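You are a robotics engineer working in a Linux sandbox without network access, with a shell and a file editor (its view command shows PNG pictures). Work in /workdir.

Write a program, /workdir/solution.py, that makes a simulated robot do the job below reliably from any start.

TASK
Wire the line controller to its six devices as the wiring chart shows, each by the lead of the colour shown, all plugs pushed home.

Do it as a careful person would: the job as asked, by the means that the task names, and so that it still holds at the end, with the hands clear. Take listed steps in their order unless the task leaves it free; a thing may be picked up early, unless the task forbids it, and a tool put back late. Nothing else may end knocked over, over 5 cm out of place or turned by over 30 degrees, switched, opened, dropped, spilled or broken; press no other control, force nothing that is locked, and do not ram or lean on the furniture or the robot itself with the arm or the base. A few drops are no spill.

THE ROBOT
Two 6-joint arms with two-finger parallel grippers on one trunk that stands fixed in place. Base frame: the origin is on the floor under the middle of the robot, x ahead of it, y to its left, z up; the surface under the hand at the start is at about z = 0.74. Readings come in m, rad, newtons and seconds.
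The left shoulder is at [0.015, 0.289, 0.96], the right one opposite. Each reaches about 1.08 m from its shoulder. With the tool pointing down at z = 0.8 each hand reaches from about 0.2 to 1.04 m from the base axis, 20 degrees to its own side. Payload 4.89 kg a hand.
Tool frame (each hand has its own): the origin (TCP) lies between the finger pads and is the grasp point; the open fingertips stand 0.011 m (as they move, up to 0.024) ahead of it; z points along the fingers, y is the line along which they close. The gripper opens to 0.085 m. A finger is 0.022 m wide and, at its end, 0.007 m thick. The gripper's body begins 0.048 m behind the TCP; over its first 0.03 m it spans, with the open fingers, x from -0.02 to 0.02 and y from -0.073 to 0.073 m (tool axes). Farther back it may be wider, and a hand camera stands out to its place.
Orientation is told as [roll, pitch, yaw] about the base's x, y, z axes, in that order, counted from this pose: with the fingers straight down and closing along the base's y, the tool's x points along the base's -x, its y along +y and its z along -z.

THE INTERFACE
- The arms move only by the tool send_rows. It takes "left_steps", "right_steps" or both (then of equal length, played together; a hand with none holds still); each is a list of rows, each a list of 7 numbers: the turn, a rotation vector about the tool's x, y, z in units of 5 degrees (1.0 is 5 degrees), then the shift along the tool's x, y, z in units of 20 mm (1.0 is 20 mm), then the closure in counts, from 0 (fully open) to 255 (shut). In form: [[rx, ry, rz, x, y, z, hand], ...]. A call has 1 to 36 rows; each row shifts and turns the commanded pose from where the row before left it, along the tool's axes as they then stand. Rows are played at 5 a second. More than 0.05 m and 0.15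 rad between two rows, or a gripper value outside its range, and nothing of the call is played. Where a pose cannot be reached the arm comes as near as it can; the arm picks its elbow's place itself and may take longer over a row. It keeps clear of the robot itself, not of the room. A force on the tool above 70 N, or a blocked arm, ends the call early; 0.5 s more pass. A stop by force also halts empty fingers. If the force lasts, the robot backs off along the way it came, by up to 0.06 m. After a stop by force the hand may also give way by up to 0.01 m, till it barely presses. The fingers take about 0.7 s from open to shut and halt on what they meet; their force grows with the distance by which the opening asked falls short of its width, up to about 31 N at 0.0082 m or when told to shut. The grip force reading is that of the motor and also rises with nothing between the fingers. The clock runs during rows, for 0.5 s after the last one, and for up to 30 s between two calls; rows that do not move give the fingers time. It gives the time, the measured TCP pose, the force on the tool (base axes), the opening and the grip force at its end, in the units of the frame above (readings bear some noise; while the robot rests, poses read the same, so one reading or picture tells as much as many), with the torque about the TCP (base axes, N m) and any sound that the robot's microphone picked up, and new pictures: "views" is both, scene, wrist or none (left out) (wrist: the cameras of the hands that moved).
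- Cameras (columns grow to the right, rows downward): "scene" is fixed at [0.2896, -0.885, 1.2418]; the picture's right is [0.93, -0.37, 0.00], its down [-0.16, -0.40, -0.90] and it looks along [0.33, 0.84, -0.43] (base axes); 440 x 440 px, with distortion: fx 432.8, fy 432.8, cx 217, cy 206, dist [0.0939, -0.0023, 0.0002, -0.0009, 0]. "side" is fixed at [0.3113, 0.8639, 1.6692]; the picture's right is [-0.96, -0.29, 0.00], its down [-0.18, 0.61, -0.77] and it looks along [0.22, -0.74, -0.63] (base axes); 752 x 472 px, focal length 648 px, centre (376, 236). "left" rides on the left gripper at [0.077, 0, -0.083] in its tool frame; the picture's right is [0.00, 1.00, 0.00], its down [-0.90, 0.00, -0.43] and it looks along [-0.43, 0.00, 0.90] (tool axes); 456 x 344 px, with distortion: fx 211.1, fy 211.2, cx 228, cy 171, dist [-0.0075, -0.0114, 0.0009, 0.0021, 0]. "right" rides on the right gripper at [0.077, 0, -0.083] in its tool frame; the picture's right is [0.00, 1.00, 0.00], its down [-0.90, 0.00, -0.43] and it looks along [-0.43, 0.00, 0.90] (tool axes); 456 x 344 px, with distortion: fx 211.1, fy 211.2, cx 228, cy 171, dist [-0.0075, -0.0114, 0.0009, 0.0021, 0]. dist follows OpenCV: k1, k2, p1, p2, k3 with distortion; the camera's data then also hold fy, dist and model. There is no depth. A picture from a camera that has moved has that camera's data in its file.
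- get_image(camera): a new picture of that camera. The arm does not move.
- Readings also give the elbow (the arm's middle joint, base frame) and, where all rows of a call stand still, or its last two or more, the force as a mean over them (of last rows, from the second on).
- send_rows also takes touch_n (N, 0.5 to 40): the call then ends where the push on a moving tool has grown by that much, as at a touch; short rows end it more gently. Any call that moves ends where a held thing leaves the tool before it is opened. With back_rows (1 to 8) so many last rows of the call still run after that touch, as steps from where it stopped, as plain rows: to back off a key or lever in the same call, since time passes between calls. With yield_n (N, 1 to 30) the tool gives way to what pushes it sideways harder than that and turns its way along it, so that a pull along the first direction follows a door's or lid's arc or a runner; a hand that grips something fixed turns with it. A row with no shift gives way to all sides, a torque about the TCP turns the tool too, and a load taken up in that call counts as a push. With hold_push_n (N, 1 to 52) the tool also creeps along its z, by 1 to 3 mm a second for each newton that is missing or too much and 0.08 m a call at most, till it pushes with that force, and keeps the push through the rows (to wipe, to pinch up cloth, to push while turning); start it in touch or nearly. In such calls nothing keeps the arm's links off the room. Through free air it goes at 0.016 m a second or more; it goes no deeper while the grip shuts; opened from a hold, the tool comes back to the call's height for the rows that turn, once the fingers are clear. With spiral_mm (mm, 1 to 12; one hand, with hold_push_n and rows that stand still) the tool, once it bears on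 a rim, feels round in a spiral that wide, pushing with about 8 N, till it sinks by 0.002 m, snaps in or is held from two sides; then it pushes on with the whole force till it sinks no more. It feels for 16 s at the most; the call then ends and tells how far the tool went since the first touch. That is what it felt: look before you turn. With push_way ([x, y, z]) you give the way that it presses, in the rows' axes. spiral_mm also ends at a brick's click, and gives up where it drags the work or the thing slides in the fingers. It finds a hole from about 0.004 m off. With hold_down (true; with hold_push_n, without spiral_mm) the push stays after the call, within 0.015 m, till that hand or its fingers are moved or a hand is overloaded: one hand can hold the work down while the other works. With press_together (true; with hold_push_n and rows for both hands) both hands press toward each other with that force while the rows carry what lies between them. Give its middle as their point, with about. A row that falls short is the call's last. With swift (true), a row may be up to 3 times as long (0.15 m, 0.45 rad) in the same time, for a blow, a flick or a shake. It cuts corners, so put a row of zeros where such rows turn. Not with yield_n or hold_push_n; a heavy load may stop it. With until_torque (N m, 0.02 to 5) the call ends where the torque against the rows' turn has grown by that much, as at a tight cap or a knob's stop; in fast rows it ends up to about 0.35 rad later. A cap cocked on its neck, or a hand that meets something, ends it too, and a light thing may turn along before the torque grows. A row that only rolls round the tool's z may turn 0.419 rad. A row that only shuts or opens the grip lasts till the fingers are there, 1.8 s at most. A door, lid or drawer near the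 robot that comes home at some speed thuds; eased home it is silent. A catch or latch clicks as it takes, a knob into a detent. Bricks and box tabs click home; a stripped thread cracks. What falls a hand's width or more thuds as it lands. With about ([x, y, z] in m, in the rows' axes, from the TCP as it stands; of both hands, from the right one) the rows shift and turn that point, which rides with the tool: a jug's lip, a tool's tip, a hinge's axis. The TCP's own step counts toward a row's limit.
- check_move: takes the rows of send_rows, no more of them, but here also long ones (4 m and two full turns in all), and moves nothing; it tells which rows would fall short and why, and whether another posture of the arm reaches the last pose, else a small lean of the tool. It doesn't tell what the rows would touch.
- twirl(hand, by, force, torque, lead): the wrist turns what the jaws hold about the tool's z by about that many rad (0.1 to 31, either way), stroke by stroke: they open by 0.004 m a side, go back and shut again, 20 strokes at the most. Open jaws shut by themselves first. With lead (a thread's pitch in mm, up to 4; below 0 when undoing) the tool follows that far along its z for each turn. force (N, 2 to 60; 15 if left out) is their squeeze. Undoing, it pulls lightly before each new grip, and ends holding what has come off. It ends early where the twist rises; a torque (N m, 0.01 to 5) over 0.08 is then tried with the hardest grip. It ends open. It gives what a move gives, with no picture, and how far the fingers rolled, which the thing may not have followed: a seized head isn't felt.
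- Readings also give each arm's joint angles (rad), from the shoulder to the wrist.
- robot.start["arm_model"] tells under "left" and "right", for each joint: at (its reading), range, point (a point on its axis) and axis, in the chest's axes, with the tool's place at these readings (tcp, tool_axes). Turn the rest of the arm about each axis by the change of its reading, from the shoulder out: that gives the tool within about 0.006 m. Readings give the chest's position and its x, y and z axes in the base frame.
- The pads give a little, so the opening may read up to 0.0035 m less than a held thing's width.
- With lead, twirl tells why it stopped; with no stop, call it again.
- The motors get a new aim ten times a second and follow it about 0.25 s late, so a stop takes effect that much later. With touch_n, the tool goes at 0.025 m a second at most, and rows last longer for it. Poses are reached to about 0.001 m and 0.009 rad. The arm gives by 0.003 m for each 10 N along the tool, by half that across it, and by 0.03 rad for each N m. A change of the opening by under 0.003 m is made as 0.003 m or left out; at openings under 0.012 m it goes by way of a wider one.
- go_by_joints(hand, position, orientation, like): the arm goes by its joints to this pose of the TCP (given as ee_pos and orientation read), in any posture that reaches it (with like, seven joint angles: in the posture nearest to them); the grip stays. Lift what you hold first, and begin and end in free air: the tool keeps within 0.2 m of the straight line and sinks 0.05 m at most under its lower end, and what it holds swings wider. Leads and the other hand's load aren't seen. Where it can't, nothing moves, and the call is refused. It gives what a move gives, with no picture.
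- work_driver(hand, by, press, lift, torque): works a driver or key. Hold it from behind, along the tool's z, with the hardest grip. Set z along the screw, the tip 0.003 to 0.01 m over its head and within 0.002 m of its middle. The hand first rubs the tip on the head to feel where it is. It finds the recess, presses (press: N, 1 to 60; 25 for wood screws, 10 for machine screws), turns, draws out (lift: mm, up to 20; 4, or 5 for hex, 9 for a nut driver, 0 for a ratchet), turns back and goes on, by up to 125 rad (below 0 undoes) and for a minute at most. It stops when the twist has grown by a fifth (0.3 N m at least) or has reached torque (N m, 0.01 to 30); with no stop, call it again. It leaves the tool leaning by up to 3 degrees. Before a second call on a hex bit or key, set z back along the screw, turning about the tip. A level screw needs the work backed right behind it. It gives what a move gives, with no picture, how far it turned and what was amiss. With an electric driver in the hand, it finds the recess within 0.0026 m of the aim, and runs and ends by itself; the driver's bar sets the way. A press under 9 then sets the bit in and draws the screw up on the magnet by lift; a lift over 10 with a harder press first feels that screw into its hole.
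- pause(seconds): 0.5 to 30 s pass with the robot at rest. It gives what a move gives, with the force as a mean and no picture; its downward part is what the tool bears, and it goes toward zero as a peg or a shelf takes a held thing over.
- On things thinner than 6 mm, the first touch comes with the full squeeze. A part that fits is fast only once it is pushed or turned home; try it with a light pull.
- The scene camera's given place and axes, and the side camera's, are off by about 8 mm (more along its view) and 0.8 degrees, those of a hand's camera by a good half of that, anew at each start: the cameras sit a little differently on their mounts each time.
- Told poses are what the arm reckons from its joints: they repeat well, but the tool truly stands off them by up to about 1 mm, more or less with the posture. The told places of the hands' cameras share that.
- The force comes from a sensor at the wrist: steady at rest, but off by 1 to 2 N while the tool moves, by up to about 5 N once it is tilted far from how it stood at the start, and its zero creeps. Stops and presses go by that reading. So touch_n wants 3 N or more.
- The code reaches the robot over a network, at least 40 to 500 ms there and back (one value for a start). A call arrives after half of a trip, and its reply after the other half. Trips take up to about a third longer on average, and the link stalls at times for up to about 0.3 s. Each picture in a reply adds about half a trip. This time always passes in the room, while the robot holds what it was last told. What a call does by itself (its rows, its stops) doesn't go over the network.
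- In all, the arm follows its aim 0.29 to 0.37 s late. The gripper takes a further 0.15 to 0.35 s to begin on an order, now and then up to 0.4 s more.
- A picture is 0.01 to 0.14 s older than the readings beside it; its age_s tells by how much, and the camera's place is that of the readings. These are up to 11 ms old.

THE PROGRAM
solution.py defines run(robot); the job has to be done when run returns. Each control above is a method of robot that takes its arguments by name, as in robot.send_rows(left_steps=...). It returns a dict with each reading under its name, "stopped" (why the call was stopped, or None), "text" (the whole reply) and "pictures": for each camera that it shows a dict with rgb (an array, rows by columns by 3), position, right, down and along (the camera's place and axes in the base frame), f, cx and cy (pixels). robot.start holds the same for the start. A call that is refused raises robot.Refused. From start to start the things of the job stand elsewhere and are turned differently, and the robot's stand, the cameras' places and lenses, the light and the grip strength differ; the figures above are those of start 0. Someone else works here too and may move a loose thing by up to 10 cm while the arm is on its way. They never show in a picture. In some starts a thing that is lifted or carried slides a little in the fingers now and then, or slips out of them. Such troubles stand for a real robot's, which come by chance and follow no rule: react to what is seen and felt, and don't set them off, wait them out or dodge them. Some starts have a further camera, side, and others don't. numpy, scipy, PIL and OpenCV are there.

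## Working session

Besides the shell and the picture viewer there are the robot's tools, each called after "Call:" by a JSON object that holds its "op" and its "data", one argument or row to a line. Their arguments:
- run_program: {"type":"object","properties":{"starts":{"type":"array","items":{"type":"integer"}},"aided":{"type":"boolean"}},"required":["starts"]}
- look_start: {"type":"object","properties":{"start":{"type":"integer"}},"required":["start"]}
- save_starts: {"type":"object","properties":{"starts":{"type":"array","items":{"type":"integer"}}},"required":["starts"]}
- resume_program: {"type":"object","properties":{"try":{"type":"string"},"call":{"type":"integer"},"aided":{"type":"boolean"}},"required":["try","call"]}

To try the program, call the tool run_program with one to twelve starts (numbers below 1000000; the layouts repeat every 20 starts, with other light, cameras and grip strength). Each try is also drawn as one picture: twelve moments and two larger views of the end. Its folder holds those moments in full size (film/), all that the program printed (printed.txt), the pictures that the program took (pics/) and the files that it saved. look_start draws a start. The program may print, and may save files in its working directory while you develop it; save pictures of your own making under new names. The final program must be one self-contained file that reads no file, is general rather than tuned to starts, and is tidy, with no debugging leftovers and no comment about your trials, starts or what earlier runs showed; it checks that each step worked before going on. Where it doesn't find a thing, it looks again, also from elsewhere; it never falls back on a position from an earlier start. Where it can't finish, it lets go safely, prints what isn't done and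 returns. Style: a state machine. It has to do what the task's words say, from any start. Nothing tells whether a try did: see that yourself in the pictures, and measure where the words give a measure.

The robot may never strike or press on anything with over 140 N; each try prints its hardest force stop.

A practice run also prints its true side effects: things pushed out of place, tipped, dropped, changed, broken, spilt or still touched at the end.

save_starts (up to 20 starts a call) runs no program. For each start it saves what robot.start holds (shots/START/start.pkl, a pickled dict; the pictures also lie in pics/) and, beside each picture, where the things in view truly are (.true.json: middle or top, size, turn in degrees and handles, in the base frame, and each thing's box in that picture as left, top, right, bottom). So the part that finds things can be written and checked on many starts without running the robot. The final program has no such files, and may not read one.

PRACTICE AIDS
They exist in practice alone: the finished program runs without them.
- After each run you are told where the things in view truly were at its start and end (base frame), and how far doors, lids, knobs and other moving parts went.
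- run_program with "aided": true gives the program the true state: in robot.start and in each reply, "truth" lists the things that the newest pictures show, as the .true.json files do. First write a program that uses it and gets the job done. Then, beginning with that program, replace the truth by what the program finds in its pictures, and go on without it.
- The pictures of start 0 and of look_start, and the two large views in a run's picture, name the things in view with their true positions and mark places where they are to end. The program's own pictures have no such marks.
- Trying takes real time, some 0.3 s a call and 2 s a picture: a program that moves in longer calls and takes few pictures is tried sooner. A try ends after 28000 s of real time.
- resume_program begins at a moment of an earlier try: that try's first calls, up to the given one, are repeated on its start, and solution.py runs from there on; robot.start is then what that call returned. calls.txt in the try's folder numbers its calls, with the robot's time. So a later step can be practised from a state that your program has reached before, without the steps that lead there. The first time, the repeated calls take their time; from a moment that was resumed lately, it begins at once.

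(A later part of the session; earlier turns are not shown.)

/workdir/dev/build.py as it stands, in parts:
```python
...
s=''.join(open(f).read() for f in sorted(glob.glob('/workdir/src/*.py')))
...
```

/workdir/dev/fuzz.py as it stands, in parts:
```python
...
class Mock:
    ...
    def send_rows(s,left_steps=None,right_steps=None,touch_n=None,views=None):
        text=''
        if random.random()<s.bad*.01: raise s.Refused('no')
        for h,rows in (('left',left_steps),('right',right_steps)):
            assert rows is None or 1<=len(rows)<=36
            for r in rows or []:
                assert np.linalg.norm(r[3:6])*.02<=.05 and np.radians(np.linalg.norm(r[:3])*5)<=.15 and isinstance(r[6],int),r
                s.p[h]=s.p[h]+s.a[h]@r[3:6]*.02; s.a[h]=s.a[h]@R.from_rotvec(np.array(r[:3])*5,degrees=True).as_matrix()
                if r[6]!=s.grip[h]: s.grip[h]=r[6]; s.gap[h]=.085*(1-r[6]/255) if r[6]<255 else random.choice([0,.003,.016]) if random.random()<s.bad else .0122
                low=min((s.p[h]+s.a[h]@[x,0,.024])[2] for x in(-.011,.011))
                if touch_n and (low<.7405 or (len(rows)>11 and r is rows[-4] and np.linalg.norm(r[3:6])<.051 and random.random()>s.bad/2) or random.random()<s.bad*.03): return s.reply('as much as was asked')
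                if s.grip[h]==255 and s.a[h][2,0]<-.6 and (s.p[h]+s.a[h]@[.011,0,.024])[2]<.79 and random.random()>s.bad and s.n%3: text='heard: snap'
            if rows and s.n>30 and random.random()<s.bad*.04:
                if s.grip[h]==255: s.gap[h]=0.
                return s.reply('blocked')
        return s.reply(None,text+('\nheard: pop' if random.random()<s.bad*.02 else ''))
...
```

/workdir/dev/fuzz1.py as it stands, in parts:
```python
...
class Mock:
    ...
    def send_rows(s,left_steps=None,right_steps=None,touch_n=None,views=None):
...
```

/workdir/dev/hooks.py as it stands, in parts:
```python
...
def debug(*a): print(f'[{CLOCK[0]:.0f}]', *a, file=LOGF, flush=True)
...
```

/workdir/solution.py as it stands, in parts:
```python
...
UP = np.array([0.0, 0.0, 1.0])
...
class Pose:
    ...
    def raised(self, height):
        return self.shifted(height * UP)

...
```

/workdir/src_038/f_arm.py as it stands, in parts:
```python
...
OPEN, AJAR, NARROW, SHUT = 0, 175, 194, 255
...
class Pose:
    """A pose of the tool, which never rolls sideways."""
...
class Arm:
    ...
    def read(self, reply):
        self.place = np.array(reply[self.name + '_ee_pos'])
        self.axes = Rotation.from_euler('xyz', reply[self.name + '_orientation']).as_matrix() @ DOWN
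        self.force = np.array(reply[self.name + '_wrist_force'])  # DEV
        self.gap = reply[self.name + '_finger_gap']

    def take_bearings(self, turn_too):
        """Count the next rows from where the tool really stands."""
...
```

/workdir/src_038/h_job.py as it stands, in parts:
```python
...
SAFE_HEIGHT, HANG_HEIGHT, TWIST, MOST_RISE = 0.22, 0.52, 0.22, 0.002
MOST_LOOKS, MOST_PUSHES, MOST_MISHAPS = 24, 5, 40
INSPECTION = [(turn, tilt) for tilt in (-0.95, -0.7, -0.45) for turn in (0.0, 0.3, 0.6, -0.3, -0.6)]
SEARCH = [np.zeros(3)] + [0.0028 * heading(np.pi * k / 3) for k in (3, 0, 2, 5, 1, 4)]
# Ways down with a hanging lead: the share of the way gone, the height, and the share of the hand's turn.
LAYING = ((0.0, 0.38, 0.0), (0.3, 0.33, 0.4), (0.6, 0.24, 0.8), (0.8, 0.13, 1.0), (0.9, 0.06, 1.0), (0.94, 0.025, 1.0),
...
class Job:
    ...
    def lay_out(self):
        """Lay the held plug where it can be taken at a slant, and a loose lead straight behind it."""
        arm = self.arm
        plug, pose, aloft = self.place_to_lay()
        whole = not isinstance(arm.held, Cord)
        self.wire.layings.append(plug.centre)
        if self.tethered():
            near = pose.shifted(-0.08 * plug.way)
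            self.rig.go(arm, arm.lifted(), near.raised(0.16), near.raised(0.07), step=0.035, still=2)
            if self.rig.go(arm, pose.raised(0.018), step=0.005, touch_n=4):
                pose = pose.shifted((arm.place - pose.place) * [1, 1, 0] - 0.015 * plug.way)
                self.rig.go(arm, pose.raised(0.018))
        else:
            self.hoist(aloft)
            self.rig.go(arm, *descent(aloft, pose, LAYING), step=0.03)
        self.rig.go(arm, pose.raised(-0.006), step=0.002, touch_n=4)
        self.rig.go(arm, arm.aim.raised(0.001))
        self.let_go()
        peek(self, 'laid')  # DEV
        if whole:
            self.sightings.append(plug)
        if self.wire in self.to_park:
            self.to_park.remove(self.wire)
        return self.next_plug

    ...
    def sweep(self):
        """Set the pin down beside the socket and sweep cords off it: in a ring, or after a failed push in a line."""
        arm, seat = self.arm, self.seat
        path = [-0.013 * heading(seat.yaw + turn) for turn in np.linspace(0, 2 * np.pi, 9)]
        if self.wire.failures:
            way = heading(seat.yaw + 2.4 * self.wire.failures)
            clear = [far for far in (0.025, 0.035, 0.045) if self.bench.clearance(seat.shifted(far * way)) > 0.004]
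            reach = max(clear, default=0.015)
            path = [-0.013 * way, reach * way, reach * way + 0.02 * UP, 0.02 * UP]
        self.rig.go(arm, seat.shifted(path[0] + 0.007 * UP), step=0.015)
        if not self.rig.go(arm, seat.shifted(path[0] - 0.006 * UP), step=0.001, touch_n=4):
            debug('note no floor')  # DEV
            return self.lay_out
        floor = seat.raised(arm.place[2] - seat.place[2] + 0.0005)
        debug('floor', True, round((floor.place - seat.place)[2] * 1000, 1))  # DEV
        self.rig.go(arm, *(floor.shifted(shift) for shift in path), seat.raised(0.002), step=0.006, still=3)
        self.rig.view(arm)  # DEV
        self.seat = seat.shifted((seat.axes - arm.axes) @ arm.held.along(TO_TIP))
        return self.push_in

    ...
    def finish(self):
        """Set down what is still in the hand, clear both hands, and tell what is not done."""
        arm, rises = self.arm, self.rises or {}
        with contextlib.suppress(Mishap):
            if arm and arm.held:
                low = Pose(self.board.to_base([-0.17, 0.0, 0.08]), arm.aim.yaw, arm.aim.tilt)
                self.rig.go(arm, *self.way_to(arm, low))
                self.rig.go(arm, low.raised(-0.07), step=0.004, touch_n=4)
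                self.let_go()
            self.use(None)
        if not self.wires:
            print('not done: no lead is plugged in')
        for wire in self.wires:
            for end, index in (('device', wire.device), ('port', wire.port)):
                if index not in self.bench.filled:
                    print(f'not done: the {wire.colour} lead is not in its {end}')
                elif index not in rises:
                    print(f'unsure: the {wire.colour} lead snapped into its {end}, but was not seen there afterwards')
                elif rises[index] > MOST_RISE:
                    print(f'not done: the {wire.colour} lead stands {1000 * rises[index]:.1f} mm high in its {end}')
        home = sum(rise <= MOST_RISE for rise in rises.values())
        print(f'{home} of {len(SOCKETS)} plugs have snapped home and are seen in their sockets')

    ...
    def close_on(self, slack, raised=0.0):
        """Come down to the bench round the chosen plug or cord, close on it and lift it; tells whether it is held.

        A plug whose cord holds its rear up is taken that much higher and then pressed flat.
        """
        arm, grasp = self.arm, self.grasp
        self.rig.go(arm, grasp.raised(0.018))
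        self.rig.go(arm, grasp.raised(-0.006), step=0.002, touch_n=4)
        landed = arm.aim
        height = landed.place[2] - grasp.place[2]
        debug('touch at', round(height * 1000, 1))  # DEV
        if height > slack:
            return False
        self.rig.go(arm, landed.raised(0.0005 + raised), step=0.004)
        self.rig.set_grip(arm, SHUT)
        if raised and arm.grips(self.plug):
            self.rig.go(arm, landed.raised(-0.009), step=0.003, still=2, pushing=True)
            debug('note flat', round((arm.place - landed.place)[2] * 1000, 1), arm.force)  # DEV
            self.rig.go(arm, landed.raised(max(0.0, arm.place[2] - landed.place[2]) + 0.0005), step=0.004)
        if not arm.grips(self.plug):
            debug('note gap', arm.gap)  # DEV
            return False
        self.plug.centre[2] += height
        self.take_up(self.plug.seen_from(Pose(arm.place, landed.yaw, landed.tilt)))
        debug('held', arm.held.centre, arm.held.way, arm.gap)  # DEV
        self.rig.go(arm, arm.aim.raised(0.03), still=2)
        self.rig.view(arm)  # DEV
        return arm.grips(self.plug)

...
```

```bash
cd /workdir && cut -c1-330 runs/039_start516/log.txt; ls runs/039_start516/pics
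```

```text
[0] start 129.4 [0.3973 0.4266 0.7834] gap 0.0116 F [0.2, -0.2, -0.1] T [0.05, 0.01, 0.0] None []
[0] ori [0.003, 0.0, 0.0] joints [-0.426, 0.112, 0.0, 2.604, 2.716, 1.574, -0.426] elbow [0.1062, 0.4331, 1.3819] right [0.3607, -0.6006, 1.0795]
[0] down 132.4 [0.3974 0.4268 0.7644] gap 0.0116 F [-0.2, 0.5, 0.6] T [-0.07, -0.07, -0.02] stopped in row 12 (left hand): the force on the tool changed by as much as was asked; the commanded pose now lies on the row's line, as far along as the tool got []
[0] pause 134.2 [0.3974 0.4268 0.7644] gap 0.0116 F [0.0, 0.3, 0.3] T [-0.04, -0.02, -0.02] None []
[0] pause 135.9 [0.3974 0.4268 0.7644] gap 0.0116 F [0.0, 0.6, 0.5] T [-0.08, -0.02, -0.03] None []
[0] up 137.3 [0.3973 0.4266 0.7733] gap 0.0116 F [-0.1, 0.7, -0.7] T [-0.09, -0.05, -0.03] None []
[0] step 138.8 [0.397  0.4265 0.7721] gap 0.0116 F [0.4, 0.3, -0.5] T [-0.05, 0.02, -0.03] None []
[0] step 140.1 [0.3972 0.4264 0.7702] gap 0.0116 F [0.2, 0.7, -0.3] T [-0.11, 0.0, -0.02] None []
[0] step 141.4 [0.3971 0.4264 0.7691] gap 0.0116 F [0.1, 0.4, -0.4] T [-0.06, 0.01, -0.02] None []
[0] step 142.8 [0.3974 0.4265 0.7673] gap 0.0116 F [0.0, 0.4, 0.0] T [-0.08, 0.01, -0.01] None []
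[0] step 144.1 [0.3975 0.4263 0.7664] gap 0.0116 F [-0.2, 0.3, 0.1] T [-0.03, -0.04, -0.02] None []
[0] step 145.5 [0.3974 0.4264 0.7647] gap 0.0116 F [0.0, 0.4, 0.0] T [-0.05, -0.01, -0.01] None []
[0] step 146.8 [0.3973 0.4264 0.7646] gap 0.0116 F [-1.7, 0.0, 5.5] T [-0.03, -0.08, -0.01] None []
[0] step 148.1 [0.3973 0.4264 0.7645] gap 0.0116 F [-2.3, -0.3, 9.1] T [-0.02, -0.07, 0.0] None []
[0] step 149.5 [0.3973 0.4264 0.7645] gap 0.0116 F [-3.0, -0.6, 11.9] T [-0.02, -0.07, 0.0] None []
087_left.json
087_left.png
087_scene.json
087_scene.png
090_left.json
090_left.png
090_scene.json
090_scene.png
101_left.json
101_left.png
102_scene.json
102_scene.png
```

```bash
cd /workdir && cat > dev/x_516.py <<'E'

def run(robot):
    start = dict(robot.start)
    start['chest position'] = [0, 0, 0.96]
    start['arm_model'] = {'left': {'point': [[0.06, 0.42, 0]]}, 'right': {'point': [[0.06, -0.42, 0]]}}
    arm = Arm('left', start); arm.grip = SHUT
    rng = np.random.default_rng(0); top = np.array(start['left_ee_pos'])
    for step, n in ((0.002, 16), (0.005, 8), (0.003, 8), (0.001, 8)):
        out = []
        for k in range(n):
            rows = arm.rows([Pose([*top[:2], 0.7585 + rng.uniform(-0.001, 0.001)], 0, 0)], step * 1.001, False)
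            r = robot.send_rows(left_steps=rows, touch_n=4); arm.read(r); arm.take_bearings(True)
            out.append(('HARD' if '70 N' in str(r['stopped']) else 't' if r['stopped'] else '-') + f"{r['left_wrist_force'][2]:.0f}")
            r = robot.send_rows(left_steps=arm.rows([Pose(top + [0, 0, rng.uniform(-0.003, 0.001)], 0, 0)], 0.01, False)); arm.read(r); arm.take_bearings(True)
        debug(step, ' '.join(out), arm.gap)
E
python dev/build.py dev +dev/x_516.py
```

```text
1642 lines
```

Call:
{"op": "resume_program", "data": {
  "try": "038_start516",
  "call": 67
}}

```text
start 516: the program ran to its end; ended at 295 s after 80 calls; force stops 6, the hardest at 70 N; side effects: wr blue lead a is still touched; picture: runs/040_start516/film.png
truly, at the start (base frame, m): red lead middle [0.627, 0.382, 0.743]; red plug middle [0.514, 0.399, 0.746], turned -90.0 degrees; red plug middle [0.513, 0.367, 0.746], turned -90.0 degrees; white lead middle [0.661, -0.175, 0.743]; white plug middle [0.547, -0.172, 0.746], turned -58.0 degrees; white plug middle [0.563, -0.199, 0.746], turned -58.0 degrees; blue lead middle [0.592, 0.229, 0.743]; blue plug middle [0.52, 0.195, 0.746], turned -108.0 degrees; blue plug middle [0.511, 0.165, 0.746], turned -108.0 degrees; yellow lead middle [0.806, -0.338, 0.743]; yellow plug middle [0.718, -0.266, 0.746], turned -121.0 degrees; yellow plug middle [0.701, -0.293, 0.746], turned -121.0 degrees; purple lead middle [0.644, 0.328, 0.743]; purple plug middle [0.529, 0.335, 0.746], turned -86.0 degrees; purple plug middle [0.532, 0.303, 0.746], turned -86.0 degrees; orange lead middle [0.627, -0.105, 0.744]
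truly, at the end (base frame, m): red lead middle [0.627, 0.382, 0.743]; red plug middle [0.514, 0.399, 0.746], turned -90.0 degrees; red plug middle [0.513, 0.367, 0.746], turned -90.0 degrees; white lead middle [0.555, -0.231, 0.743]; white plug middle [0.36, -0.233, 0.746], turned -75.0 degrees; white plug middle [0.742, -0.206, 0.746], turned 134.0 degrees; blue lead middle [0.569, 0.464, 0.742]; blue plug middle [0.395, 0.427, 0.764], turned -90.0 degrees; blue plug middle [0.728, 0.397, 0.746], turned 17.0 degrees; yellow lead middle [0.806, -0.338, 0.743]; yellow plug middle [0.718, -0.266, 0.746], turned -121.0 degrees; yellow plug middle [0.701, -0.293, 0.746], turned -121.0 degrees; purple lead middle [0.644, 0.328, 0.743]; purple plug middle [0.529, 0.335, 0.746], turned -86.0 degrees; purple plug middle [0.532, 0.303, 0.746], turned -86.0 degrees; orange lead middle [0.627, -0.105, 0.744]
```

```bash
cd /workdir && cut -c1-330 runs/040_start516/log.txt
```

```text
[0] 0.002 HARD0 t1 t0 t0 t0 t0 t0 t1 t0 t-0 t0 t0 t1 t0 HARD1 t0 0.0116
[0] 0.005 HARD0 HARD0 t0 t1 t1 HARD5 t1 HARD-1 0.0116
[0] 0.003 t1 t0 t1 t0 t-0 t0 t0 t0 0.0116
[0] 0.001 t0 t0 t1 t1 t1 t-0 t1 t0 0.0116
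```

```bash
cd /workdir && python - <<'E'
import re
p='src/h_job.py'; s=open(p).read()
def sub(a,b,n=1):
    global s
    assert s.count(a)==n,(a,s.count(a)); s=s.replace(a,b)
sub("pose.raised(-0.006), step=0.002, touch_n=4","pose.raised(-0.006), step=CREEP, touch_n=4")
sub("grasp.raised(-0.006), step=0.002, touch_n=4","grasp.raised(-0.006), step=CREEP, touch_n=4")
sub("landed.raised(-0.009), step=0.003, still=2","landed.raised(-0.009), step=CREEP, still=2")
sub("0.006 * UP), step=0.001, touch_n=4","0.006 * UP), step=CREEP, touch_n=4")
sub("low.raised(-0.07), step=0.004, touch_n=4","low.raised(-0.07), step=CREEP, touch_n=4")
sub("MOST_LOOKS, MOST_PUSHES, MOST_MISHAPS = 24, 5, 40\n","# The length of a row with which the hand meets something hard without a knock.\nCREEP = 0.001\nMOST_LOOKS, MOST_PUSHES, MOST_MISHAPS = 24, 5, 40\n") if 0 else None
sub("# Ways down with a hanging lead:","# The length of a row with which the hand meets something hard without a knock.\nCREEP = 0.001\n# Ways down with a hanging lead:")
open(p,'w').write(s)
E
python dev/build.py final && awk 'length>120' solution.py; grep -n CREEP solution.py; cp solution.py tmp/final_041.py; rm -rf src_041; cp -r src src_041
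sed -i 's/len(rows)>11 and r is rows\[-4\] and np.linalg.norm(r\[3:6\])<.051/11<len(rows)<16 and r is rows[-4] and np.linalg.norm(r[3:6])<.051/' dev/fuzz.py; timeout 400 python -u dev/fuzz.py 4 | cut -c1-250
```

```text
1521 lines
879:CREEP = 0.001
1073:        self.rig.go(arm, pose.raised(-0.006), step=CREEP, touch_n=4)
1121:        if not self.rig.go(arm, seat.shifted(path[0] - 0.006 * UP), step=CREEP, touch_n=4):
1250:                self.rig.go(arm, low.raised(-0.07), step=CREEP, touch_n=4)
1291:        self.rig.go(arm, grasp.raised(-0.006), step=CREEP, touch_n=4)
1299:            self.rig.go(arm, landed.raised(-0.009), step=CREEP, still=2, pushing=True)
0 0 740 ['12 of 12 plugs have snapped home and are seen in their sockets']
1 0.15 1131 ['12 of 12 plugs have snapped home and are seen in their sockets']
2 0.3 2017 ['not done: the yellow lead is not in its port', 'not done: the purple lead is not in its device', 'not done: the purple lead is not in its port', '6 of 12 plugs have snapped home and are seen in their sockets']
3 0.5 1361 ['not done: the purple lead is not in its port', 'not done: the orange lead is not in its device', 'not done: the orange lead is not in its port', '0 of 12 plugs have snapped home and are seen in their sockets']
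{}
```

Call:
{"op": "run_program", "data": {
  "starts": [707,708,709,710,711,712,713,714,715,716,717,718],
  "aided": false
}}

```text
start 707: the program ran to its end; ended at 1012 s after 449 calls; force stops 0; side effects: none; picture: runs/041_start707/film.png
truly, at the start (base frame, m): red lead middle [0.601, 0.22, 0.743]; red plug middle [0.487, 0.233, 0.746], turned -89.0 degrees; red plug middle [0.488, 0.201, 0.746], turned -89.0 degrees; white lead middle [0.599, -0.248, 0.743]; white plug middle [0.494, -0.215, 0.746], turned -63.0 degrees; white plug middle [0.509, -0.244, 0.746], turned -63.0 degrees; blue lead middle [0.816, 0.168, 0.743]; blue plug middle [0.713, 0.193, 0.746], turned -66.0 degrees; blue plug middle [0.725, 0.164, 0.746], turned -66.0 degrees; yellow lead middle [0.818, -0.467, 0.743]; yellow plug middle [0.716, -0.432, 0.746], turned -115.0 degrees; yellow plug middle [0.702, -0.461, 0.746], turned -115.0 degrees; purple lead middle [0.711, 0.286, 0.743]; purple plug middle [0.6, 0.256, 0.746], turned -67.0 degrees; purple plug middle [0.613, 0.227, 0.746], turned -66.0 degrees; orange lead middle [0.586, -0.182, 0.744]
truly, at the end (base frame, m): red lead middle [0.739, 0.03, 0.82]; red plug middle [0.799, 0.065, 0.802], turned 172.0 degrees; red plug middle [0.679, -0.008, 0.788], turned -129.0 degrees; white lead middle [0.703, 0.046, 0.806]; white plug middle [0.679, 0.098, 0.788], turned -81.0 degrees; white plug middle [0.799, 0.025, 0.802], turned 172.0 degrees; blue lead middle [0.771, -0.066, 0.822]; blue plug middle [0.679, -0.114, 0.788], turned -123.0 degrees; blue plug middle [0.799, -0.015, 0.802], turned 10.0 degrees; yellow lead middle [0.773, 0.034, 0.842]; yellow plug middle [0.8, -0.055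, 0.802], turned -30.0 degrees; yellow plug middle [0.679, 0.044, 0.788], turned -68.0 degrees; purple lead middle [0.777, -0.111, 0.812]; purple plug middle [0.679, -0.167, 0.788], turned -116.0 degrees; purple plug middle [0.799, -0.095, 0.802], turned 100.0 degrees; orange lead middle [0.724, -0.069, 0.837]
chart: port 1 red to device 3, port 2 white to device 1, port 3 blue to device 5, port 4 yellow to device 2, port 5 purple to device 6, port 6 orange to device 4
12 of 12 plugs have snapped home and are seen in their sockets

start 708: the program ran to its end; ended at 1110 s after 496 calls; force stops 0; side effects: none; picture: runs/041_start708/film.png
truly, at the start (base frame, m): red lead middle [0.549, 0.355, 0.743]; red plug middle [0.439, 0.323, 0.746], turned -66.0 degrees; red plug middle [0.452, 0.293, 0.746], turned -66.0 degrees; white lead middle [0.754, -0.25, 0.743]; white plug middle [0.64, -0.242, 0.746], turned -86.0 degrees; white plug middle [0.642, -0.274, 0.746], turned -86.0 degrees; blue lead middle [0.651, 0.234, 0.745]; blue plug middle [0.532, 0.237, 0.746], turned -87.0 degrees; blue plug middle [0.544, 0.214, 0.746], turned -86.0 degrees; yellow lead middle [0.567, -0.319, 0.743]; yellow plug middle [0.471, -0.256, 0.746], turned -115.0 degrees; yellow plug middle [0.457, -0.285, 0.746], turned -115.0 degrees; purple lead middle [0.555, 0.21, 0.743]; purple plug middle [0.441, 0.194, 0.746], turned -72.0 degrees; purple plug middle [0.453, 0.163, 0.746], turned -80.0 degrees; orange lead middle [0.541, -0.141, 0.744]
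truly, at the end (base frame, m): red lead middle [0.692, 0.122, 0.808]; red plug middle [0.749, 0.115, 0.802], turned 172.0 degrees; red plug middle [0.629, 0.042, 0.788], turned -133.0 degrees; white lead middle [0.725, 0.157, 0.821]; white plug middle [0.749, 0.075, 0.802], turned -43.0 degrees; white plug middle [0.629, 0.148, 0.788], turned -66.0 degrees; blue lead middle [0.726, 0.015, 0.82]; blue plug middle [0.629, -0.064, 0.788], turned -114.0 degrees; blue plug middle [0.749, 0.035, 0.802], turned 47.0 degrees; yellow lead middle [0.729, 0.052, 0.827]; yellow plug middle [0.629, 0.094, 0.788], turned -63.0 degrees; yellow plug middle [0.749, -0.005, 0.802], turned -168.0 degrees; purple lead middle [0.733, -0.093, 0.811]; purple plug middle [0.629, -0.118, 0.788], turned -118.0 degrees; purple plug middle [0.749, -0.045, 0.802], turned 66.0 degrees; orange lead middle [0.684, -0.012, 0.815]
chart: port 1 red to device 3, port 2 white to device 1, port 3 blue to device 5, port 4 yellow to device 2, port 5 purple to device 6, port 6 orange to device 4
12 of 12 plugs have snapped home and are seen in their sockets

start 709: the program ran to its end; ended at 1060 s after 466 calls; force stops 0; side effects: none; picture: runs/041_start709/film.png
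truly, at the start (base frame, m): red lead middle [0.534, 0.297, 0.744]; red plug middle [0.427, 0.258, 0.746], turned -60.0 degrees; red plug middle [0.442, 0.23, 0.746], turned -60.0 degrees; white lead middle [0.626, -0.249, 0.743]; white plug middle [0.513, -0.233, 0.746], turned -90.0 degrees; white plug middle [0.513, -0.265, 0.746], turned -90.0 degrees; blue lead middle [0.591, 0.144, 0.761]; blue plug middle [0.488, 0.156, 0.746], turned -91.0 degrees; blue plug middle [0.487, 0.125, 0.746], turned -92.0 degrees; yellow lead middle [0.771, -0.422, 0.743]; yellow plug middle [0.666, -0.378, 0.746], turned -105.0 degrees; yellow plug middle [0.658, -0.409, 0.746], turned -105.0 degrees; purple lead middle [0.668, 0.366, 0.743]; purple plug middle [0.56, 0.327, 0.746], turned -62.0 degrees; purple plug middle [0.575, 0.299, 0.746], turned -62.0 degrees; orange lead middle [0.544, -0.143, 0.744]
truly, at the end (base frame, m): red lead middle [0.73, 0.094, 0.811]; red plug middle [0.629, 0.042, 0.788], turned -113.0 degrees; red plug middle [0.749, 0.115, 0.802], turned 83.0 degrees; white lead middle [0.726, 0.153, 0.819]; white plug middle [0.749, 0.075, 0.802], turned -114.0 degrees; white plug middle [0.629, 0.148, 0.788], turned -67.0 degrees; blue lead middle [0.719, 0.018, 0.82]; blue plug middle [0.749, 0.035, 0.802], turned -114.0 degrees; blue plug middle [0.629, -0.065, 0.788], turned 102.0 degrees; yellow lead middle [0.721, 0.084, 0.841]; yellow plug middle [0.629, 0.094, 0.788], turned -84.0 degrees; yellow plug middle [0.749, -0.005, 0.802], turned 139.0 degrees; purple lead middle [0.727, -0.061, 0.811]; purple plug middle [0.63, -0.117, 0.788], turned -116.0 degrees; purple plug middle [0.749, -0.045, 0.802], turned 103.0 degrees; orange lead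 middle [0.68, -0.011, 0.83]
chart: port 1 red to device 3, port 2 white to device 1, port 3 blue to device 5, port 4 yellow to device 2, port 5 purple to device 6, port 6 orange to device 4
12 of 12 plugs have snapped home and are seen in their sockets

start 710: the program ran to its end; ended at 1021 s after 445 calls; force stops 0; side effects: none; picture: runs/041_start710/film.png
truly, at the start (base frame, m): red lead middle [0.664, 0.296, 0.743]; red plug middle [0.556, 0.335, 0.746], turned -102.0 degrees; red plug middle [0.549, 0.304, 0.746], turned -102.0 degrees; white lead middle [0.593, -0.25, 0.744]; white plug middle [0.483, -0.28, 0.746], turned -62.0 degrees; white plug middle [0.498, -0.308, 0.746], turned -62.0 degrees; blue lead middle [0.567, 0.168, 0.745]; blue plug middle [0.503, 0.12, 0.746], turned -102.0 degrees; blue plug middle [0.496, 0.089, 0.746], turned -102.0 degrees; yellow lead middle [0.778, -0.442, 0.743]; yellow plug middle [0.693, -0.366, 0.746], turned -124.0 degrees; yellow plug middle [0.675, -0.393, 0.746], turned -124.0 degrees; purple lead middle [0.637, 0.23, 0.743]; purple plug middle [0.526, 0.258, 0.746], turned -96.0 degrees; purple plug middle [0.522, 0.226, 0.746], turned -96.0 degrees; orange lead middle [0.713, -0.263, 0.743]
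truly, at the end (base frame, m): red lead middle [0.668, 0.052, 0.88]; red plug middle [0.749, 0.065, 0.802], turned 155.0 degrees; red plug middle [0.629, -0.008, 0.788], turned -132.0 degrees; white lead middle [0.722, 0.091, 0.817]; white plug middle [0.629, 0.097, 0.788], turned -29.0 degrees; white plug middle [0.749, 0.026, 0.802], turned 173.0 degrees; blue lead middle [0.732, -0.088, 0.809]; blue plug middle [0.749, -0.015, 0.802], turned -169.0 degrees; blue plug middle [0.629, -0.114, 0.788], turned 86.0 degrees; yellow lead middle [0.716, 0.037, 0.841]; yellow plug middle [0.749, -0.055, 0.802], turned -39.0 degrees; yellow plug middle [0.629, 0.044, 0.788], turned -83.0 degrees; purple lead middle [0.72, -0.093, 0.827]; purple plug middle [0.629, -0.167, 0.788], turned -99.0 degrees; purple plug middle [0.749, -0.095, 0.802], turned 52.0 degrees; orange lead middle [0.71, -0.06, 0.819]
chart: port 1 red to device 3, port 2 white to device 1, port 3 blue to device 5, port 4 yellow to device 2, port 5 purple to device 6, port 6 orange to device 4
12 of 12 plugs have snapped home and are seen in their sockets

start 711: the program ran to its end; ended at 1008 s after 495 calls; force stops 0; side effects: none; picture: runs/041_start711/film.png
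truly, at the start (base frame, m): red lead middle [0.643, 0.161, 0.743]; red plug middle [0.542, 0.215, 0.746], turned -110.0 degrees; red plug middle [0.531, 0.185, 0.746], turned -110.0 degrees; white lead middle [0.605, -0.176, 0.774]; white plug middle [0.512, -0.222, 0.746], turned -60.0 degrees; white plug middle [0.527, -0.25, 0.746], turned -60.0 degrees; blue lead middle [0.623, -0.063, 0.774]; blue plug middle [0.546, 0.011, 0.746], turned -125.0 degrees; blue plug middle [0.528, -0.014, 0.746], turned -125.0 degrees; yellow lead middle [0.761, -0.368, 0.744]; yellow plug middle [0.654, -0.41, 0.746], turned -59.0 degrees; yellow plug middle [0.67, -0.436, 0.746], turned -60.0 degrees; purple lead middle [0.673, 0.116, 0.744]; purple plug middle [0.564, 0.139, 0.746], turned -102.0 degrees; purple plug middle [0.558, 0.108, 0.746], turned -102.0 degrees; orange lead middle [0.787, -0.345, 0.744]
truly, at the end (base frame, m): red lead middle [0.753, 0.023, 0.799]; red plug middle [0.679, -0.058, 0.788], turned -114.0 degrees; red plug middle [0.799, 0.015, 0.802], turned -8.0 degrees; white lead middle [0.775, 0.059, 0.81]; white plug middle [0.679, 0.048, 0.788], turned -29.0 degrees; white plug middle [0.799, -0.025, 0.802], turned 67.0 degrees; blue lead middle [0.78, -0.129, 0.811]; blue plug middle [0.679, -0.164, 0.788], turned -133.0 degrees; blue plug middle [0.799, -0.065, 0.802], turned 50.0 degrees; yellow lead middle [0.771, -0.026, 0.84]; yellow plug middle [0.679, -0.006, 0.788], turned -64.0 degrees; yellow plug middle [0.799, -0.105, 0.802], turned 141.0 degrees; purple lead middle [0.748, -0.13, 0.828]; purple plug middle [0.679, -0.218, 0.788], turned -46.0 degrees; purple plug middle [0.799, -0.145, 0.802], turned 31.0 degrees; orange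 lead middle [0.767, -0.103, 0.849]
chart: port 1 red to device 3, port 2 white to device 1, port 3 blue to device 5, port 4 yellow to device 2, port 5 purple to device 6, port 6 orange to device 4
12 of 12 plugs have snapped home and are seen in their sockets

start 712: the program ran to its end; ended at 1059 s after 499 calls; force stops 0; side effects: none; picture: runs/041_start712/film.png
truly, at the start (base frame, m): red lead middle [0.822, 0.39, 0.743]; red plug middle [0.712, 0.358, 0.746], turned -66.0 degrees; red plug middle [0.725, 0.329, 0.746], turned -66.0 degrees; white lead middle [0.667, -0.258, 0.743]; white plug middle [0.553, -0.244, 0.746], turned -89.0 degrees; white plug middle [0.554, -0.276, 0.746], turned -89.0 degrees; blue lead middle [0.612, 0.051, 0.776]; blue plug middle [0.543, 0.132, 0.746], turned -125.0 degrees; blue plug middle [0.525, 0.106, 0.746], turned -125.0 degrees; yellow lead middle [0.807, -0.295, 0.743]; yellow plug middle [0.696, -0.322, 0.746], turned -68.0 degrees; yellow plug middle [0.708, -0.352, 0.746], turned -68.0 degrees; purple lead middle [0.718, 0.218, 0.743]; purple plug middle [0.605, 0.235, 0.746], turned -90.0 degrees; purple plug middle [0.605, 0.203, 0.746], turned -90.0 degrees; orange lead middle [0.631, -0.156, 0.744]
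truly, at the end (base frame, m): red lead middle [0.755, 0.121, 0.799]; red plug middle [0.679, 0.042, 0.788], turned -119.0 degrees; red plug middle [0.799, 0.115, 0.802], turned -9.0 degrees; white lead middle [0.779, 0.153, 0.821]; white plug middle [0.799, 0.075, 0.802], turned -70.0 degrees; white plug middle [0.679, 0.148, 0.788], turned -60.0 degrees; blue lead middle [0.765, -0.045, 0.811]; blue plug middle [0.799, 0.035, 0.802], turned -79.0 degrees; blue plug middle [0.679, -0.065, 0.788], turned -165.0 degrees; yellow lead middle [0.772, 0.084, 0.841]; yellow plug middle [0.679, 0.094, 0.788], turned -72.0 degrees; yellow plug middle [0.799, -0.005, 0.802], turned 116.0 degrees; purple lead middle [0.777, -0.061, 0.813]; purple plug middle [0.679, -0.117, 0.788], turned -102.0 degrees; purple plug middle [0.799, -0.045, 0.802], turned 104.0 degrees; orange lead middle [0.715, -0.029, 0.844]
chart: port 1 red to device 3, port 2 white to device 1, port 3 blue to device 5, port 4 yellow to device 2, port 5 purple to device 6, port 6 orange to device 4
12 of 12 plugs have snapped home and are seen in their sockets

start 713: the program ran to its end; ended at 1238 s after 565 calls; force stops 0; side effects: none; picture: runs/041_start713/film.png
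truly, at the start (base frame, m): red lead middle [0.588, 0.243, 0.743]; red plug middle [0.474, 0.256, 0.746], turned -89.0 degrees; red plug middle [0.475, 0.225, 0.746], turned -89.0 degrees; white lead middle [0.571, -0.225, 0.765]; white plug middle [0.469, -0.261, 0.746], turned -56.0 degrees; white plug middle [0.486, -0.288, 0.746], turned -56.0 degrees; blue lead middle [0.593, 0.048, 0.762]; blue plug middle [0.492, 0.053, 0.746], turned -89.0 degrees; blue plug middle [0.492, 0.022, 0.746], turned -92.0 degrees; yellow lead middle [0.677, -0.34, 0.744]; yellow plug middle [0.562, -0.381, 0.746], turned -64.0 degrees; yellow plug middle [0.594, -0.407, 0.746], turned -67.0 degrees; purple lead middle [0.747, 0.234, 0.743]; purple plug middle [0.639, 0.196, 0.746], turned -62.0 degrees; purple plug middle [0.654, 0.167, 0.746], turned -62.0 degrees; orange lead middle [0.694, -0.309, 0.743]
truly, at the end (base frame, m): red lead middle [0.709, 0.019, 0.799]; red plug middle [0.629, -0.058, 0.788], turned -133.0 degrees; red plug middle [0.749, 0.015, 0.802], turned -8.0 degrees; white lead middle [0.723, 0.042, 0.822]; white plug middle [0.63, 0.048, 0.789], turned -66.0 degrees; white plug middle [0.75, -0.025, 0.802], turned 172.0 degrees; blue lead middle [0.711, -0.152, 0.813]; blue plug middle [0.629, -0.164, 0.788], turned -80.0 degrees; blue plug middle [0.749, -0.065, 0.802], turned 65.0 degrees; yellow lead middle [0.7, -0.011, 0.86]; yellow plug middle [0.629, -0.005, 0.789], turned -81.0 degrees; yellow plug middle [0.749, -0.105, 0.802], turned 159.0 degrees; purple lead middle [0.73, -0.149, 0.822]; purple plug middle [0.629, -0.217, 0.788], turned -116.0 degrees; purple plug middle [0.749, -0.145, 0.802], turned 12.0 degrees; orange lead middle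 [0.708, -0.108, 0.822]
chart: port 1 red to device 3, port 2 white to device 1, port 3 blue to device 5, port 4 yellow to device 2, port 5 purple to device 6, port 6 orange to device 4
mishap: stopped in row 8 (right hand): the held thing left the tool; the commanded pose is now the measured one
12 of 12 plugs have snapped home and are seen in their sockets

start 714: the program ran to its end; ended at 1203 s after 537 calls; force stops 0; side effects: none; picture: runs/041_start714/film.png
truly, at the start (base frame, m): red lead middle [0.654, 0.347, 0.743]; red plug middle [0.582, 0.319, 0.746], turned -121.0 degrees; red plug middle [0.566, 0.292, 0.746], turned -121.0 degrees; white lead middle [0.844, -0.21, 0.743]; white plug middle [0.733, -0.186, 0.746], turned -94.0 degrees; white plug middle [0.73, -0.217, 0.746], turned -94.0 degrees; blue lead middle [0.672, 0.283, 0.747]; blue plug middle [0.571, 0.23, 0.746], turned -55.0 degrees; blue plug middle [0.59, 0.204, 0.746], turned -55.0 degrees; yellow lead middle [0.856, -0.331, 0.743]; yellow plug middle [0.747, -0.297, 0.746], turned -99.0 degrees; yellow plug middle [0.742, -0.329, 0.746], turned -99.0 degrees; purple lead middle [0.771, 0.276, 0.743]; purple plug middle [0.674, 0.337, 0.746], turned -115.0 degrees; purple plug middle [0.661, 0.308, 0.746], turned -115.0 degrees; orange lead middle [0.686, -0.119, 0.744]
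truly, at the end (base frame, m): red lead middle [0.797, 0.15, 0.81]; red plug middle [0.729, 0.092, 0.788], turned -115.0 degrees; red plug middle [0.849, 0.165, 0.802], turned -171.0 degrees; white lead middle [0.826, 0.203, 0.857]; white plug middle [0.849, 0.126, 0.802], turned 174.0 degrees; white plug middle [0.729, 0.198, 0.788], turned -134.0 degrees; blue lead middle [0.816, 0.002, 0.814]; blue plug middle [0.849, 0.085, 0.802], turned -42.0 degrees; blue plug middle [0.729, -0.014, 0.788], turned -170.0 degrees; yellow lead middle [0.788, 0.096, 0.893]; yellow plug middle [0.849, 0.045, 0.802], turned 139.0 degrees; yellow plug middle [0.729, 0.145, 0.788], turned -118.0 degrees; purple lead middle [0.831, -0.009, 0.822]; purple plug middle [0.73, -0.067, 0.788], turned -118.0 degrees; purple plug middle [0.849, 0.005, 0.802], turned 50.0 degrees; orange lead middle [0.823, 0.015, 0.849]
chart: port 1 red to device 3, port 2 white to device 1, port 3 blue to device 5, port 4 yellow to device 2, port 5 purple to device 6, port 6 orange to device 4
12 of 12 plugs have snapped home and are seen in their sockets

start 715: the program ran to its end; ended at 1220 s after 507 calls; force stops 0; side effects: none; picture: runs/041_start715/film.png
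truly, at the start (base frame, m): red lead middle [0.583, 0.298, 0.743]; red plug middle [0.488, 0.363, 0.746], turned -116.0 degrees; red plug middle [0.474, 0.334, 0.746], turned -116.0 degrees; white lead middle [0.588, -0.212, 0.743]; white plug middle [0.488, -0.157, 0.746], turned -111.0 degrees; white plug middle [0.477, -0.187, 0.746], turned -111.0 degrees; blue lead middle [0.56, 0.22, 0.757]; blue plug middle [0.45, 0.204, 0.746], turned -73.0 degrees; blue plug middle [0.46, 0.173, 0.746], turned -73.0 degrees; yellow lead middle [0.803, -0.337, 0.743]; yellow plug middle [0.691, -0.313, 0.746], turned -94.0 degrees; yellow plug middle [0.689, -0.345, 0.746], turned -94.0 degrees; purple lead middle [0.711, 0.284, 0.743]; purple plug middle [0.617, 0.348, 0.746], turned -116.0 degrees; purple plug middle [0.603, 0.32, 0.746], turned -116.0 degrees; orange lead middle [0.559, -0.108, 0.744]
truly, at the end (base frame, m): red lead middle [0.704, 0.172, 0.8]; red plug middle [0.629, 0.092, 0.788], turned -114.0 degrees; red plug middle [0.749, 0.165, 0.802], turned -7.0 degrees; white lead middle [0.73, 0.176, 0.83]; white plug middle [0.629, 0.198, 0.788], turned -46.0 degrees; white plug middle [0.749, 0.125, 0.802], turned 172.0 degrees; blue lead middle [0.684, 0.079, 0.797]; blue plug middle [0.629, -0.014, 0.788], turned 11.0 degrees; blue plug middle [0.749, 0.085, 0.802], turned 83.0 degrees; yellow lead middle [0.728, 0.119, 0.825]; yellow plug middle [0.629, 0.144, 0.788], turned -64.0 degrees; yellow plug middle [0.749, 0.045, 0.802], turned 174.0 degrees; purple lead middle [0.675, -0.021, 0.825]; purple plug middle [0.749, 0.005, 0.802], turned -166.0 degrees; purple plug middle [0.629, -0.068, 0.788], turned -97.0 degrees; orange lead middle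 [0.713, 0.007, 0.821]
chart: port 1 red to device 3, port 2 white to device 1, port 3 blue to device 5, port 4 yellow to device 2, port 5 purple to device 6, port 6 orange to device 4
12 of 12 plugs have snapped home and are seen in their sockets

start 716: the program ran to its end; ended at 1143 s after 506 calls; force stops 0; side effects: none; picture: runs/041_start716/film.png
truly, at the start (base frame, m): red lead middle [0.627, 0.382, 0.743]; red plug middle [0.514, 0.399, 0.746], turned -90.0 degrees; red plug middle [0.513, 0.367, 0.746], turned -90.0 degrees; white lead middle [0.661, -0.175, 0.743]; white plug middle [0.547, -0.172, 0.746], turned -58.0 degrees; white plug middle [0.563, -0.199, 0.746], turned -58.0 degrees; blue lead middle [0.592, 0.229, 0.743]; blue plug middle [0.52, 0.195, 0.746], turned -108.0 degrees; blue plug middle [0.511, 0.165, 0.746], turned -108.0 degrees; yellow lead middle [0.806, -0.338, 0.743]; yellow plug middle [0.718, -0.266, 0.746], turned -121.0 degrees; yellow plug middle [0.701, -0.293, 0.746], turned -121.0 degrees; purple lead middle [0.644, 0.328, 0.743]; purple plug middle [0.529, 0.335, 0.746], turned -86.0 degrees; purple plug middle [0.532, 0.303, 0.746], turned -86.0 degrees; orange lead middle [0.627, -0.105, 0.744]
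truly, at the end (base frame, m): red lead middle [0.76, 0.168, 0.799]; red plug middle [0.679, 0.092, 0.788], turned -133.0 degrees; red plug middle [0.799, 0.165, 0.802], turned -8.0 degrees; white lead middle [0.766, 0.193, 0.811]; white plug middle [0.679, 0.198, 0.788], turned -83.0 degrees; white plug middle [0.799, 0.125, 0.802], turned 154.0 degrees; blue lead middle [0.782, 0.021, 0.813]; blue plug middle [0.799, 0.085, 0.802], turned -170.0 degrees; blue plug middle [0.679, -0.014, 0.788], turned 87.0 degrees; yellow lead middle [0.768, 0.139, 0.845]; yellow plug middle [0.799, 0.045, 0.802], turned -41.0 degrees; yellow plug middle [0.679, 0.144, 0.788], turned -65.0 degrees; purple lead middle [0.741, -0.015, 0.832]; purple plug middle [0.799, 0.005, 0.802], turned -169.0 degrees; purple plug middle [0.679, -0.067, 0.788], turned -98.0 degrees; orange lead middle [0.7, -0.041, 0.845]
chart: port 1 red to device 3, port 2 white to device 1, port 3 blue to device 5, port 4 yellow to device 2, port 5 purple to device 6, port 6 orange to device 4
12 of 12 plugs have snapped home and are seen in their sockets

start 717: the program ran to its end; ended at 1589 s after 659 calls; force stops 0; side effects: none; picture: runs/041_start717/film.png
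truly, at the start (base frame, m): red lead middle [0.899, 0.283, 0.743]; red plug middle [0.788, 0.31, 0.746], turned -95.0 degrees; red plug middle [0.785, 0.278, 0.746], turned -95.0 degrees; white lead middle [0.848, -0.305, 0.743]; white plug middle [0.737, -0.281, 0.746], turned -94.0 degrees; white plug middle [0.734, -0.313, 0.746], turned -94.0 degrees; blue lead middle [0.686, 0.099, 0.763]; blue plug middle [0.583, 0.095, 0.746], turned -85.0 degrees; blue plug middle [0.585, 0.064, 0.746], turned -87.0 degrees; yellow lead middle [0.88, -0.423, 0.743]; yellow plug middle [0.775, -0.379, 0.746], turned -105.0 degrees; yellow plug middle [0.766, -0.41, 0.746], turned -105.0 degrees; purple lead middle [0.698, 0.205, 0.743]; purple plug middle [0.584, 0.196, 0.746], turned -78.0 degrees; purple plug middle [0.591, 0.165, 0.746], turned -78.0 degrees; orange lead middle [0.649, -0.198, 0.744]
truly, at the end (base frame, m): red lead middle [0.847, 0.026, 0.814]; red plug middle [0.849, 0.065, 0.802], turned -98.0 degrees; red plug middle [0.729, -0.008, 0.788], turned -66.0 degrees; white lead middle [0.823, 0.105, 0.835]; white plug middle [0.849, 0.025, 0.802], turned -129.0 degrees; white plug middle [0.729, 0.098, 0.788], turned -66.0 degrees; blue lead middle [0.756, -0.054, 0.823]; blue plug middle [0.848, -0.015, 0.803], turned -166.0 degrees; blue plug middle [0.728, -0.114, 0.789], turned -97.0 degrees; yellow lead middle [0.809, 0.033, 0.83]; yellow plug middle [0.849, -0.055, 0.802], turned -146.0 degrees; yellow plug middle [0.729, 0.044, 0.788], turned -83.0 degrees; purple lead middle [0.823, -0.125, 0.813]; purple plug middle [0.729, -0.167, 0.788], turned -116.0 degrees; purple plug middle [0.849, -0.095, 0.802], turned 141.0 degrees; orange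 lead middle [0.8, -0.099, 0.829]
chart: port 1 red to device 3, port 2 white to device 1, port 3 blue to device 5, port 4 yellow to device 2, port 5 purple to device 6, port 6 orange to device 4
12 of 12 plugs have snapped home and are seen in their sockets

start 718: the program ran to its end; ended at 1098 s after 468 calls; force stops 0; side effects: none; picture: runs/041_start718/film.png
truly, at the start (base frame, m): red lead middle [0.683, 0.294, 0.743]; red plug middle [0.608, 0.369, 0.746], turned -115.0 degrees; red plug middle [0.57, 0.345, 0.746], turned -123.0 degrees; white lead middle [0.736, -0.256, 0.743]; white plug middle [0.623, -0.239, 0.746], turned -91.0 degrees; white plug middle [0.623, -0.271, 0.746], turned -91.0 degrees; blue lead middle [0.675, 0.207, 0.743]; blue plug middle [0.564, 0.235, 0.746], turned -96.0 degrees; blue plug middle [0.56, 0.203, 0.746], turned -96.0 degrees; yellow lead middle [0.658, -0.358, 0.743]; yellow plug middle [0.547, -0.333, 0.746], turned -95.0 degrees; yellow plug middle [0.544, -0.365, 0.746], turned -95.0 degrees; purple lead middle [0.708, 0.249, 0.746]; purple plug middle [0.597, 0.283, 0.746], turned 72.0 degrees; purple plug middle [0.6, 0.252, 0.746], turned 93.0 degrees; orange lead middle [0.619, -0.182, 0.743]
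truly, at the end (base frame, m): red lead middle [0.666, 0.107, 0.835]; red plug middle [0.749, 0.115, 0.802], turned 171.0 degrees; red plug middle [0.629, 0.042, 0.788], turned -115.0 degrees; white lead middle [0.727, 0.129, 0.838]; white plug middle [0.629, 0.147, 0.788], turned -47.0 degrees; white plug middle [0.749, 0.075, 0.802], turned 171.0 degrees; blue lead middle [0.742, -0.014, 0.812]; blue plug middle [0.629, -0.065, 0.788], turned -46.0 degrees; blue plug middle [0.749, 0.035, 0.802], turned -170.0 degrees; yellow lead middle [0.728, 0.084, 0.832]; yellow plug middle [0.749, -0.005, 0.802], turned -46.0 degrees; yellow plug middle [0.629, 0.095, 0.788], turned -82.0 degrees; purple lead middle [0.683, -0.035, 0.821]; purple plug middle [0.749, -0.045, 0.802], turned -169.0 degrees; purple plug middle [0.629, -0.117, 0.788], turned -97.0 degrees; orange lead middle [0.689, -0.023, 0.819]
chart: port 1 red to device 3, port 2 white to device 1, port 3 blue to device 5, port 4 yellow to device 2, port 5 purple to device 6, port 6 orange to device 4
12 of 12 plugs have snapped home and are seen in their sockets
```

```bash
cd /workdir; cat dev/measure_final.py; cat dev/pic.py; cat dev/t_seat.py
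```

```text
"measure_final.py RUN.. : redo calibration and rise measure from the saved pictures of a final-build run"
import sys,glob,json,cv2,numpy as np,importlib.util
spec=importlib.util.spec_from_file_location('S','/workdir/tmp/final_031.py'); S=importlib.util.module_from_spec(spec); spec.loader.exec_module(S)
def load(f,cam):
    j=json.load(open(f[:-4]+'.json')); j['rgb']=cv2.imread(f)[...,::-1]; return S.View(j,cam,0.085)
for run in sys.argv[1:]:
    fs=sorted((f for f in glob.glob(f'/workdir/runs/{run}/pics/*.png') if '/000_' not in f),key=lambda f:int(f.split('/')[-1].split('_')[0]))
    cl,cr=S.Camera(),S.Camera()
    board=S.spot_board([load(fs[0],cl),load(fs[1],cr)])
    k=2
    for cam,name in ((cl,'left'),(cr,'right')):
        views=[];b=None
        while b is None and name in fs[k].split('/')[-1]:
            views.append(load(fs[k],cam)); k+=1
            if len(views)>4: b=S.calibrate(views,board)
        board=b; S.balance_colours(views,board)
    for f in fs[k+2:k+8]:
        if 'right' in f.split('/')[-1]: load(f,cr).shade
    calls=[l.split() for l in open(f'/workdir/runs/{run}/calls.txt') if l.split()[0].isdigit()]
    idx=[i for i,c in enumerate(calls) if 'get_image' in c]; n=1
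    while idx[-n]-idx[-n-1]<=3: n+=1
    col=dict(zip([2,0,4,1,5,3,6,7,8,9,10,11],['red','white','blue','yellow','purple','orange']*2))
    R={i:[] for i in range(12)}
    for f in fs[-n:]:
        v=load(f,cr)
        for i in range(12):
            seen,r=S.rise_in_socket(v,board.to_base(S.SOCKETS[i]),col[i])
            if r is not None: R[i].append(r*1000)
    print(run,'n',n,'counts',[len(R[i]) for i in range(12)],'orange',[round(float(np.median(R[i])),1) if R[i] else None for i in (3,11)],
          'max',round(max(float(np.median(r)) for r in R.values() if r),1))
"pic.py cols scale RUN:call[,call..] ... -> tmp/m.png (call numbers as in log.txt; suffix f = flip, c = crop to the hand)"
import sys,re,glob,cv2,numpy as np
cols,sc=int(sys.argv[1]),float(sys.argv[2]); ims=[]
for a in sys.argv[3:]:
    run,calls=a.split(':')
    nums=[int(l.split()[0]) for l in open(f'/workdir/runs/{run}/calls.txt') if 'get_image' in l]
    files=sorted((f for f in glob.glob(f'/workdir/runs/{run}/pics/*.png') if '/000_' not in f),key=lambda f:int(f.split('/')[-1].split('_')[0]))
    files=files[len(files)-len(nums):] if len(files)>len(nums) else files; nums=nums[len(nums)-len(files):]
    for c in calls.split(','):
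        n=int(re.match(r'\d+',c)[0]); im=cv2.imread(files[nums.index(n)])
        if 'side' in files[nums.index(n)]: im=im[40:440,130:660]
        if 'c' in c: im=cv2.resize(im[150:322,114:342],None,fx=2,fy=2,interpolation=cv2.INTER_CUBIC)
        if 'f' in c: im=im[::-1,::-1].copy()
        im=cv2.resize(im,(int(456*sc),int(344*sc)),interpolation=cv2.INTER_CUBIC)
        cv2.putText(im,f'{run[-2:]}#{n}',(4,16),0,.55,(255,0,255),2); ims.append(im)
while len(ims)%cols: ims.append(ims[0]*0)
cv2.imwrite('/workdir/tmp/m.png',np.vstack([np.hstack(ims[i:i+cols]) for i in range(0,len(ims),cols)]))
"end inspection redone on saved pictures: plugs not seen, few readings, highest rises; and wrong-colour / empty sockets 'seen'"
import sys; sys.path.insert(0,'/workdir/dev')
from replay import *
from statistics import median_low
from multiprocessing import Pool
cv2.setNumThreads(1)
col=dict(zip([2,0,4,1,5,3,6,7,8,9,10,11],['red','white','blue','yellow','purple','orange']*2))
def job(run):
    S=source(); cams,boards,P=cached(S,run); b=boards['right']; n=1
    while P[-n][0]-P[-n-1][0]<=2: n+=1
    V=[load(S,f,cams[h]) for _,h,f in P[-n-3:]][3:]
    R={i:[S.rise_in_socket(v,b.to_base(S.SOCKETS[i]),col[i]) for v in V] for i in range(12)}
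    # empty places: 20 mm beside the ports, and an empty board at the start
    B=sum(any(S.rise_in_socket(v,b.to_base(S.SOCKETS[i]+[0,0.02,0]),col[i])[0] for v in V) for i in range(6,12))
    M={i:[r*1000 for s,r in R[i] if r is not None] for i in R}
    med={i:median_low(m[:5]) for i,m in M.items() if len(m)>1}
    return run[-3:],[i for i in R if not any(s for s,_ in R[i])],[i for i in M if len(M[i])<2 and n>4],med,B
if __name__=='__main__':
    runs=sys.argv[1:] or [d.split('/')[-1] for d in sorted(glob.glob('/workdir/runs/03[016]_*')) if not d.endswith('536')]+['027_start213']
    R=Pool(4).map(job,runs)
    print('unseen',[(r[0],r[1]) for r in R if r[1]]); print('few',np.bincount(sum((r[2] for r in R),[]),minlength=12),'beside',sum(r[4] for r in R))
    print('top',sorted(((round(float(v),1),r[0],i) for r in R for i,v in r[3].items()),reverse=True)[:12])
    print('rel',sorted(((round(float(v-np.median(list(r[3].values()))),1),r[0],i) for r in R for i,v in r[3].items()),reverse=True)[:12])
```

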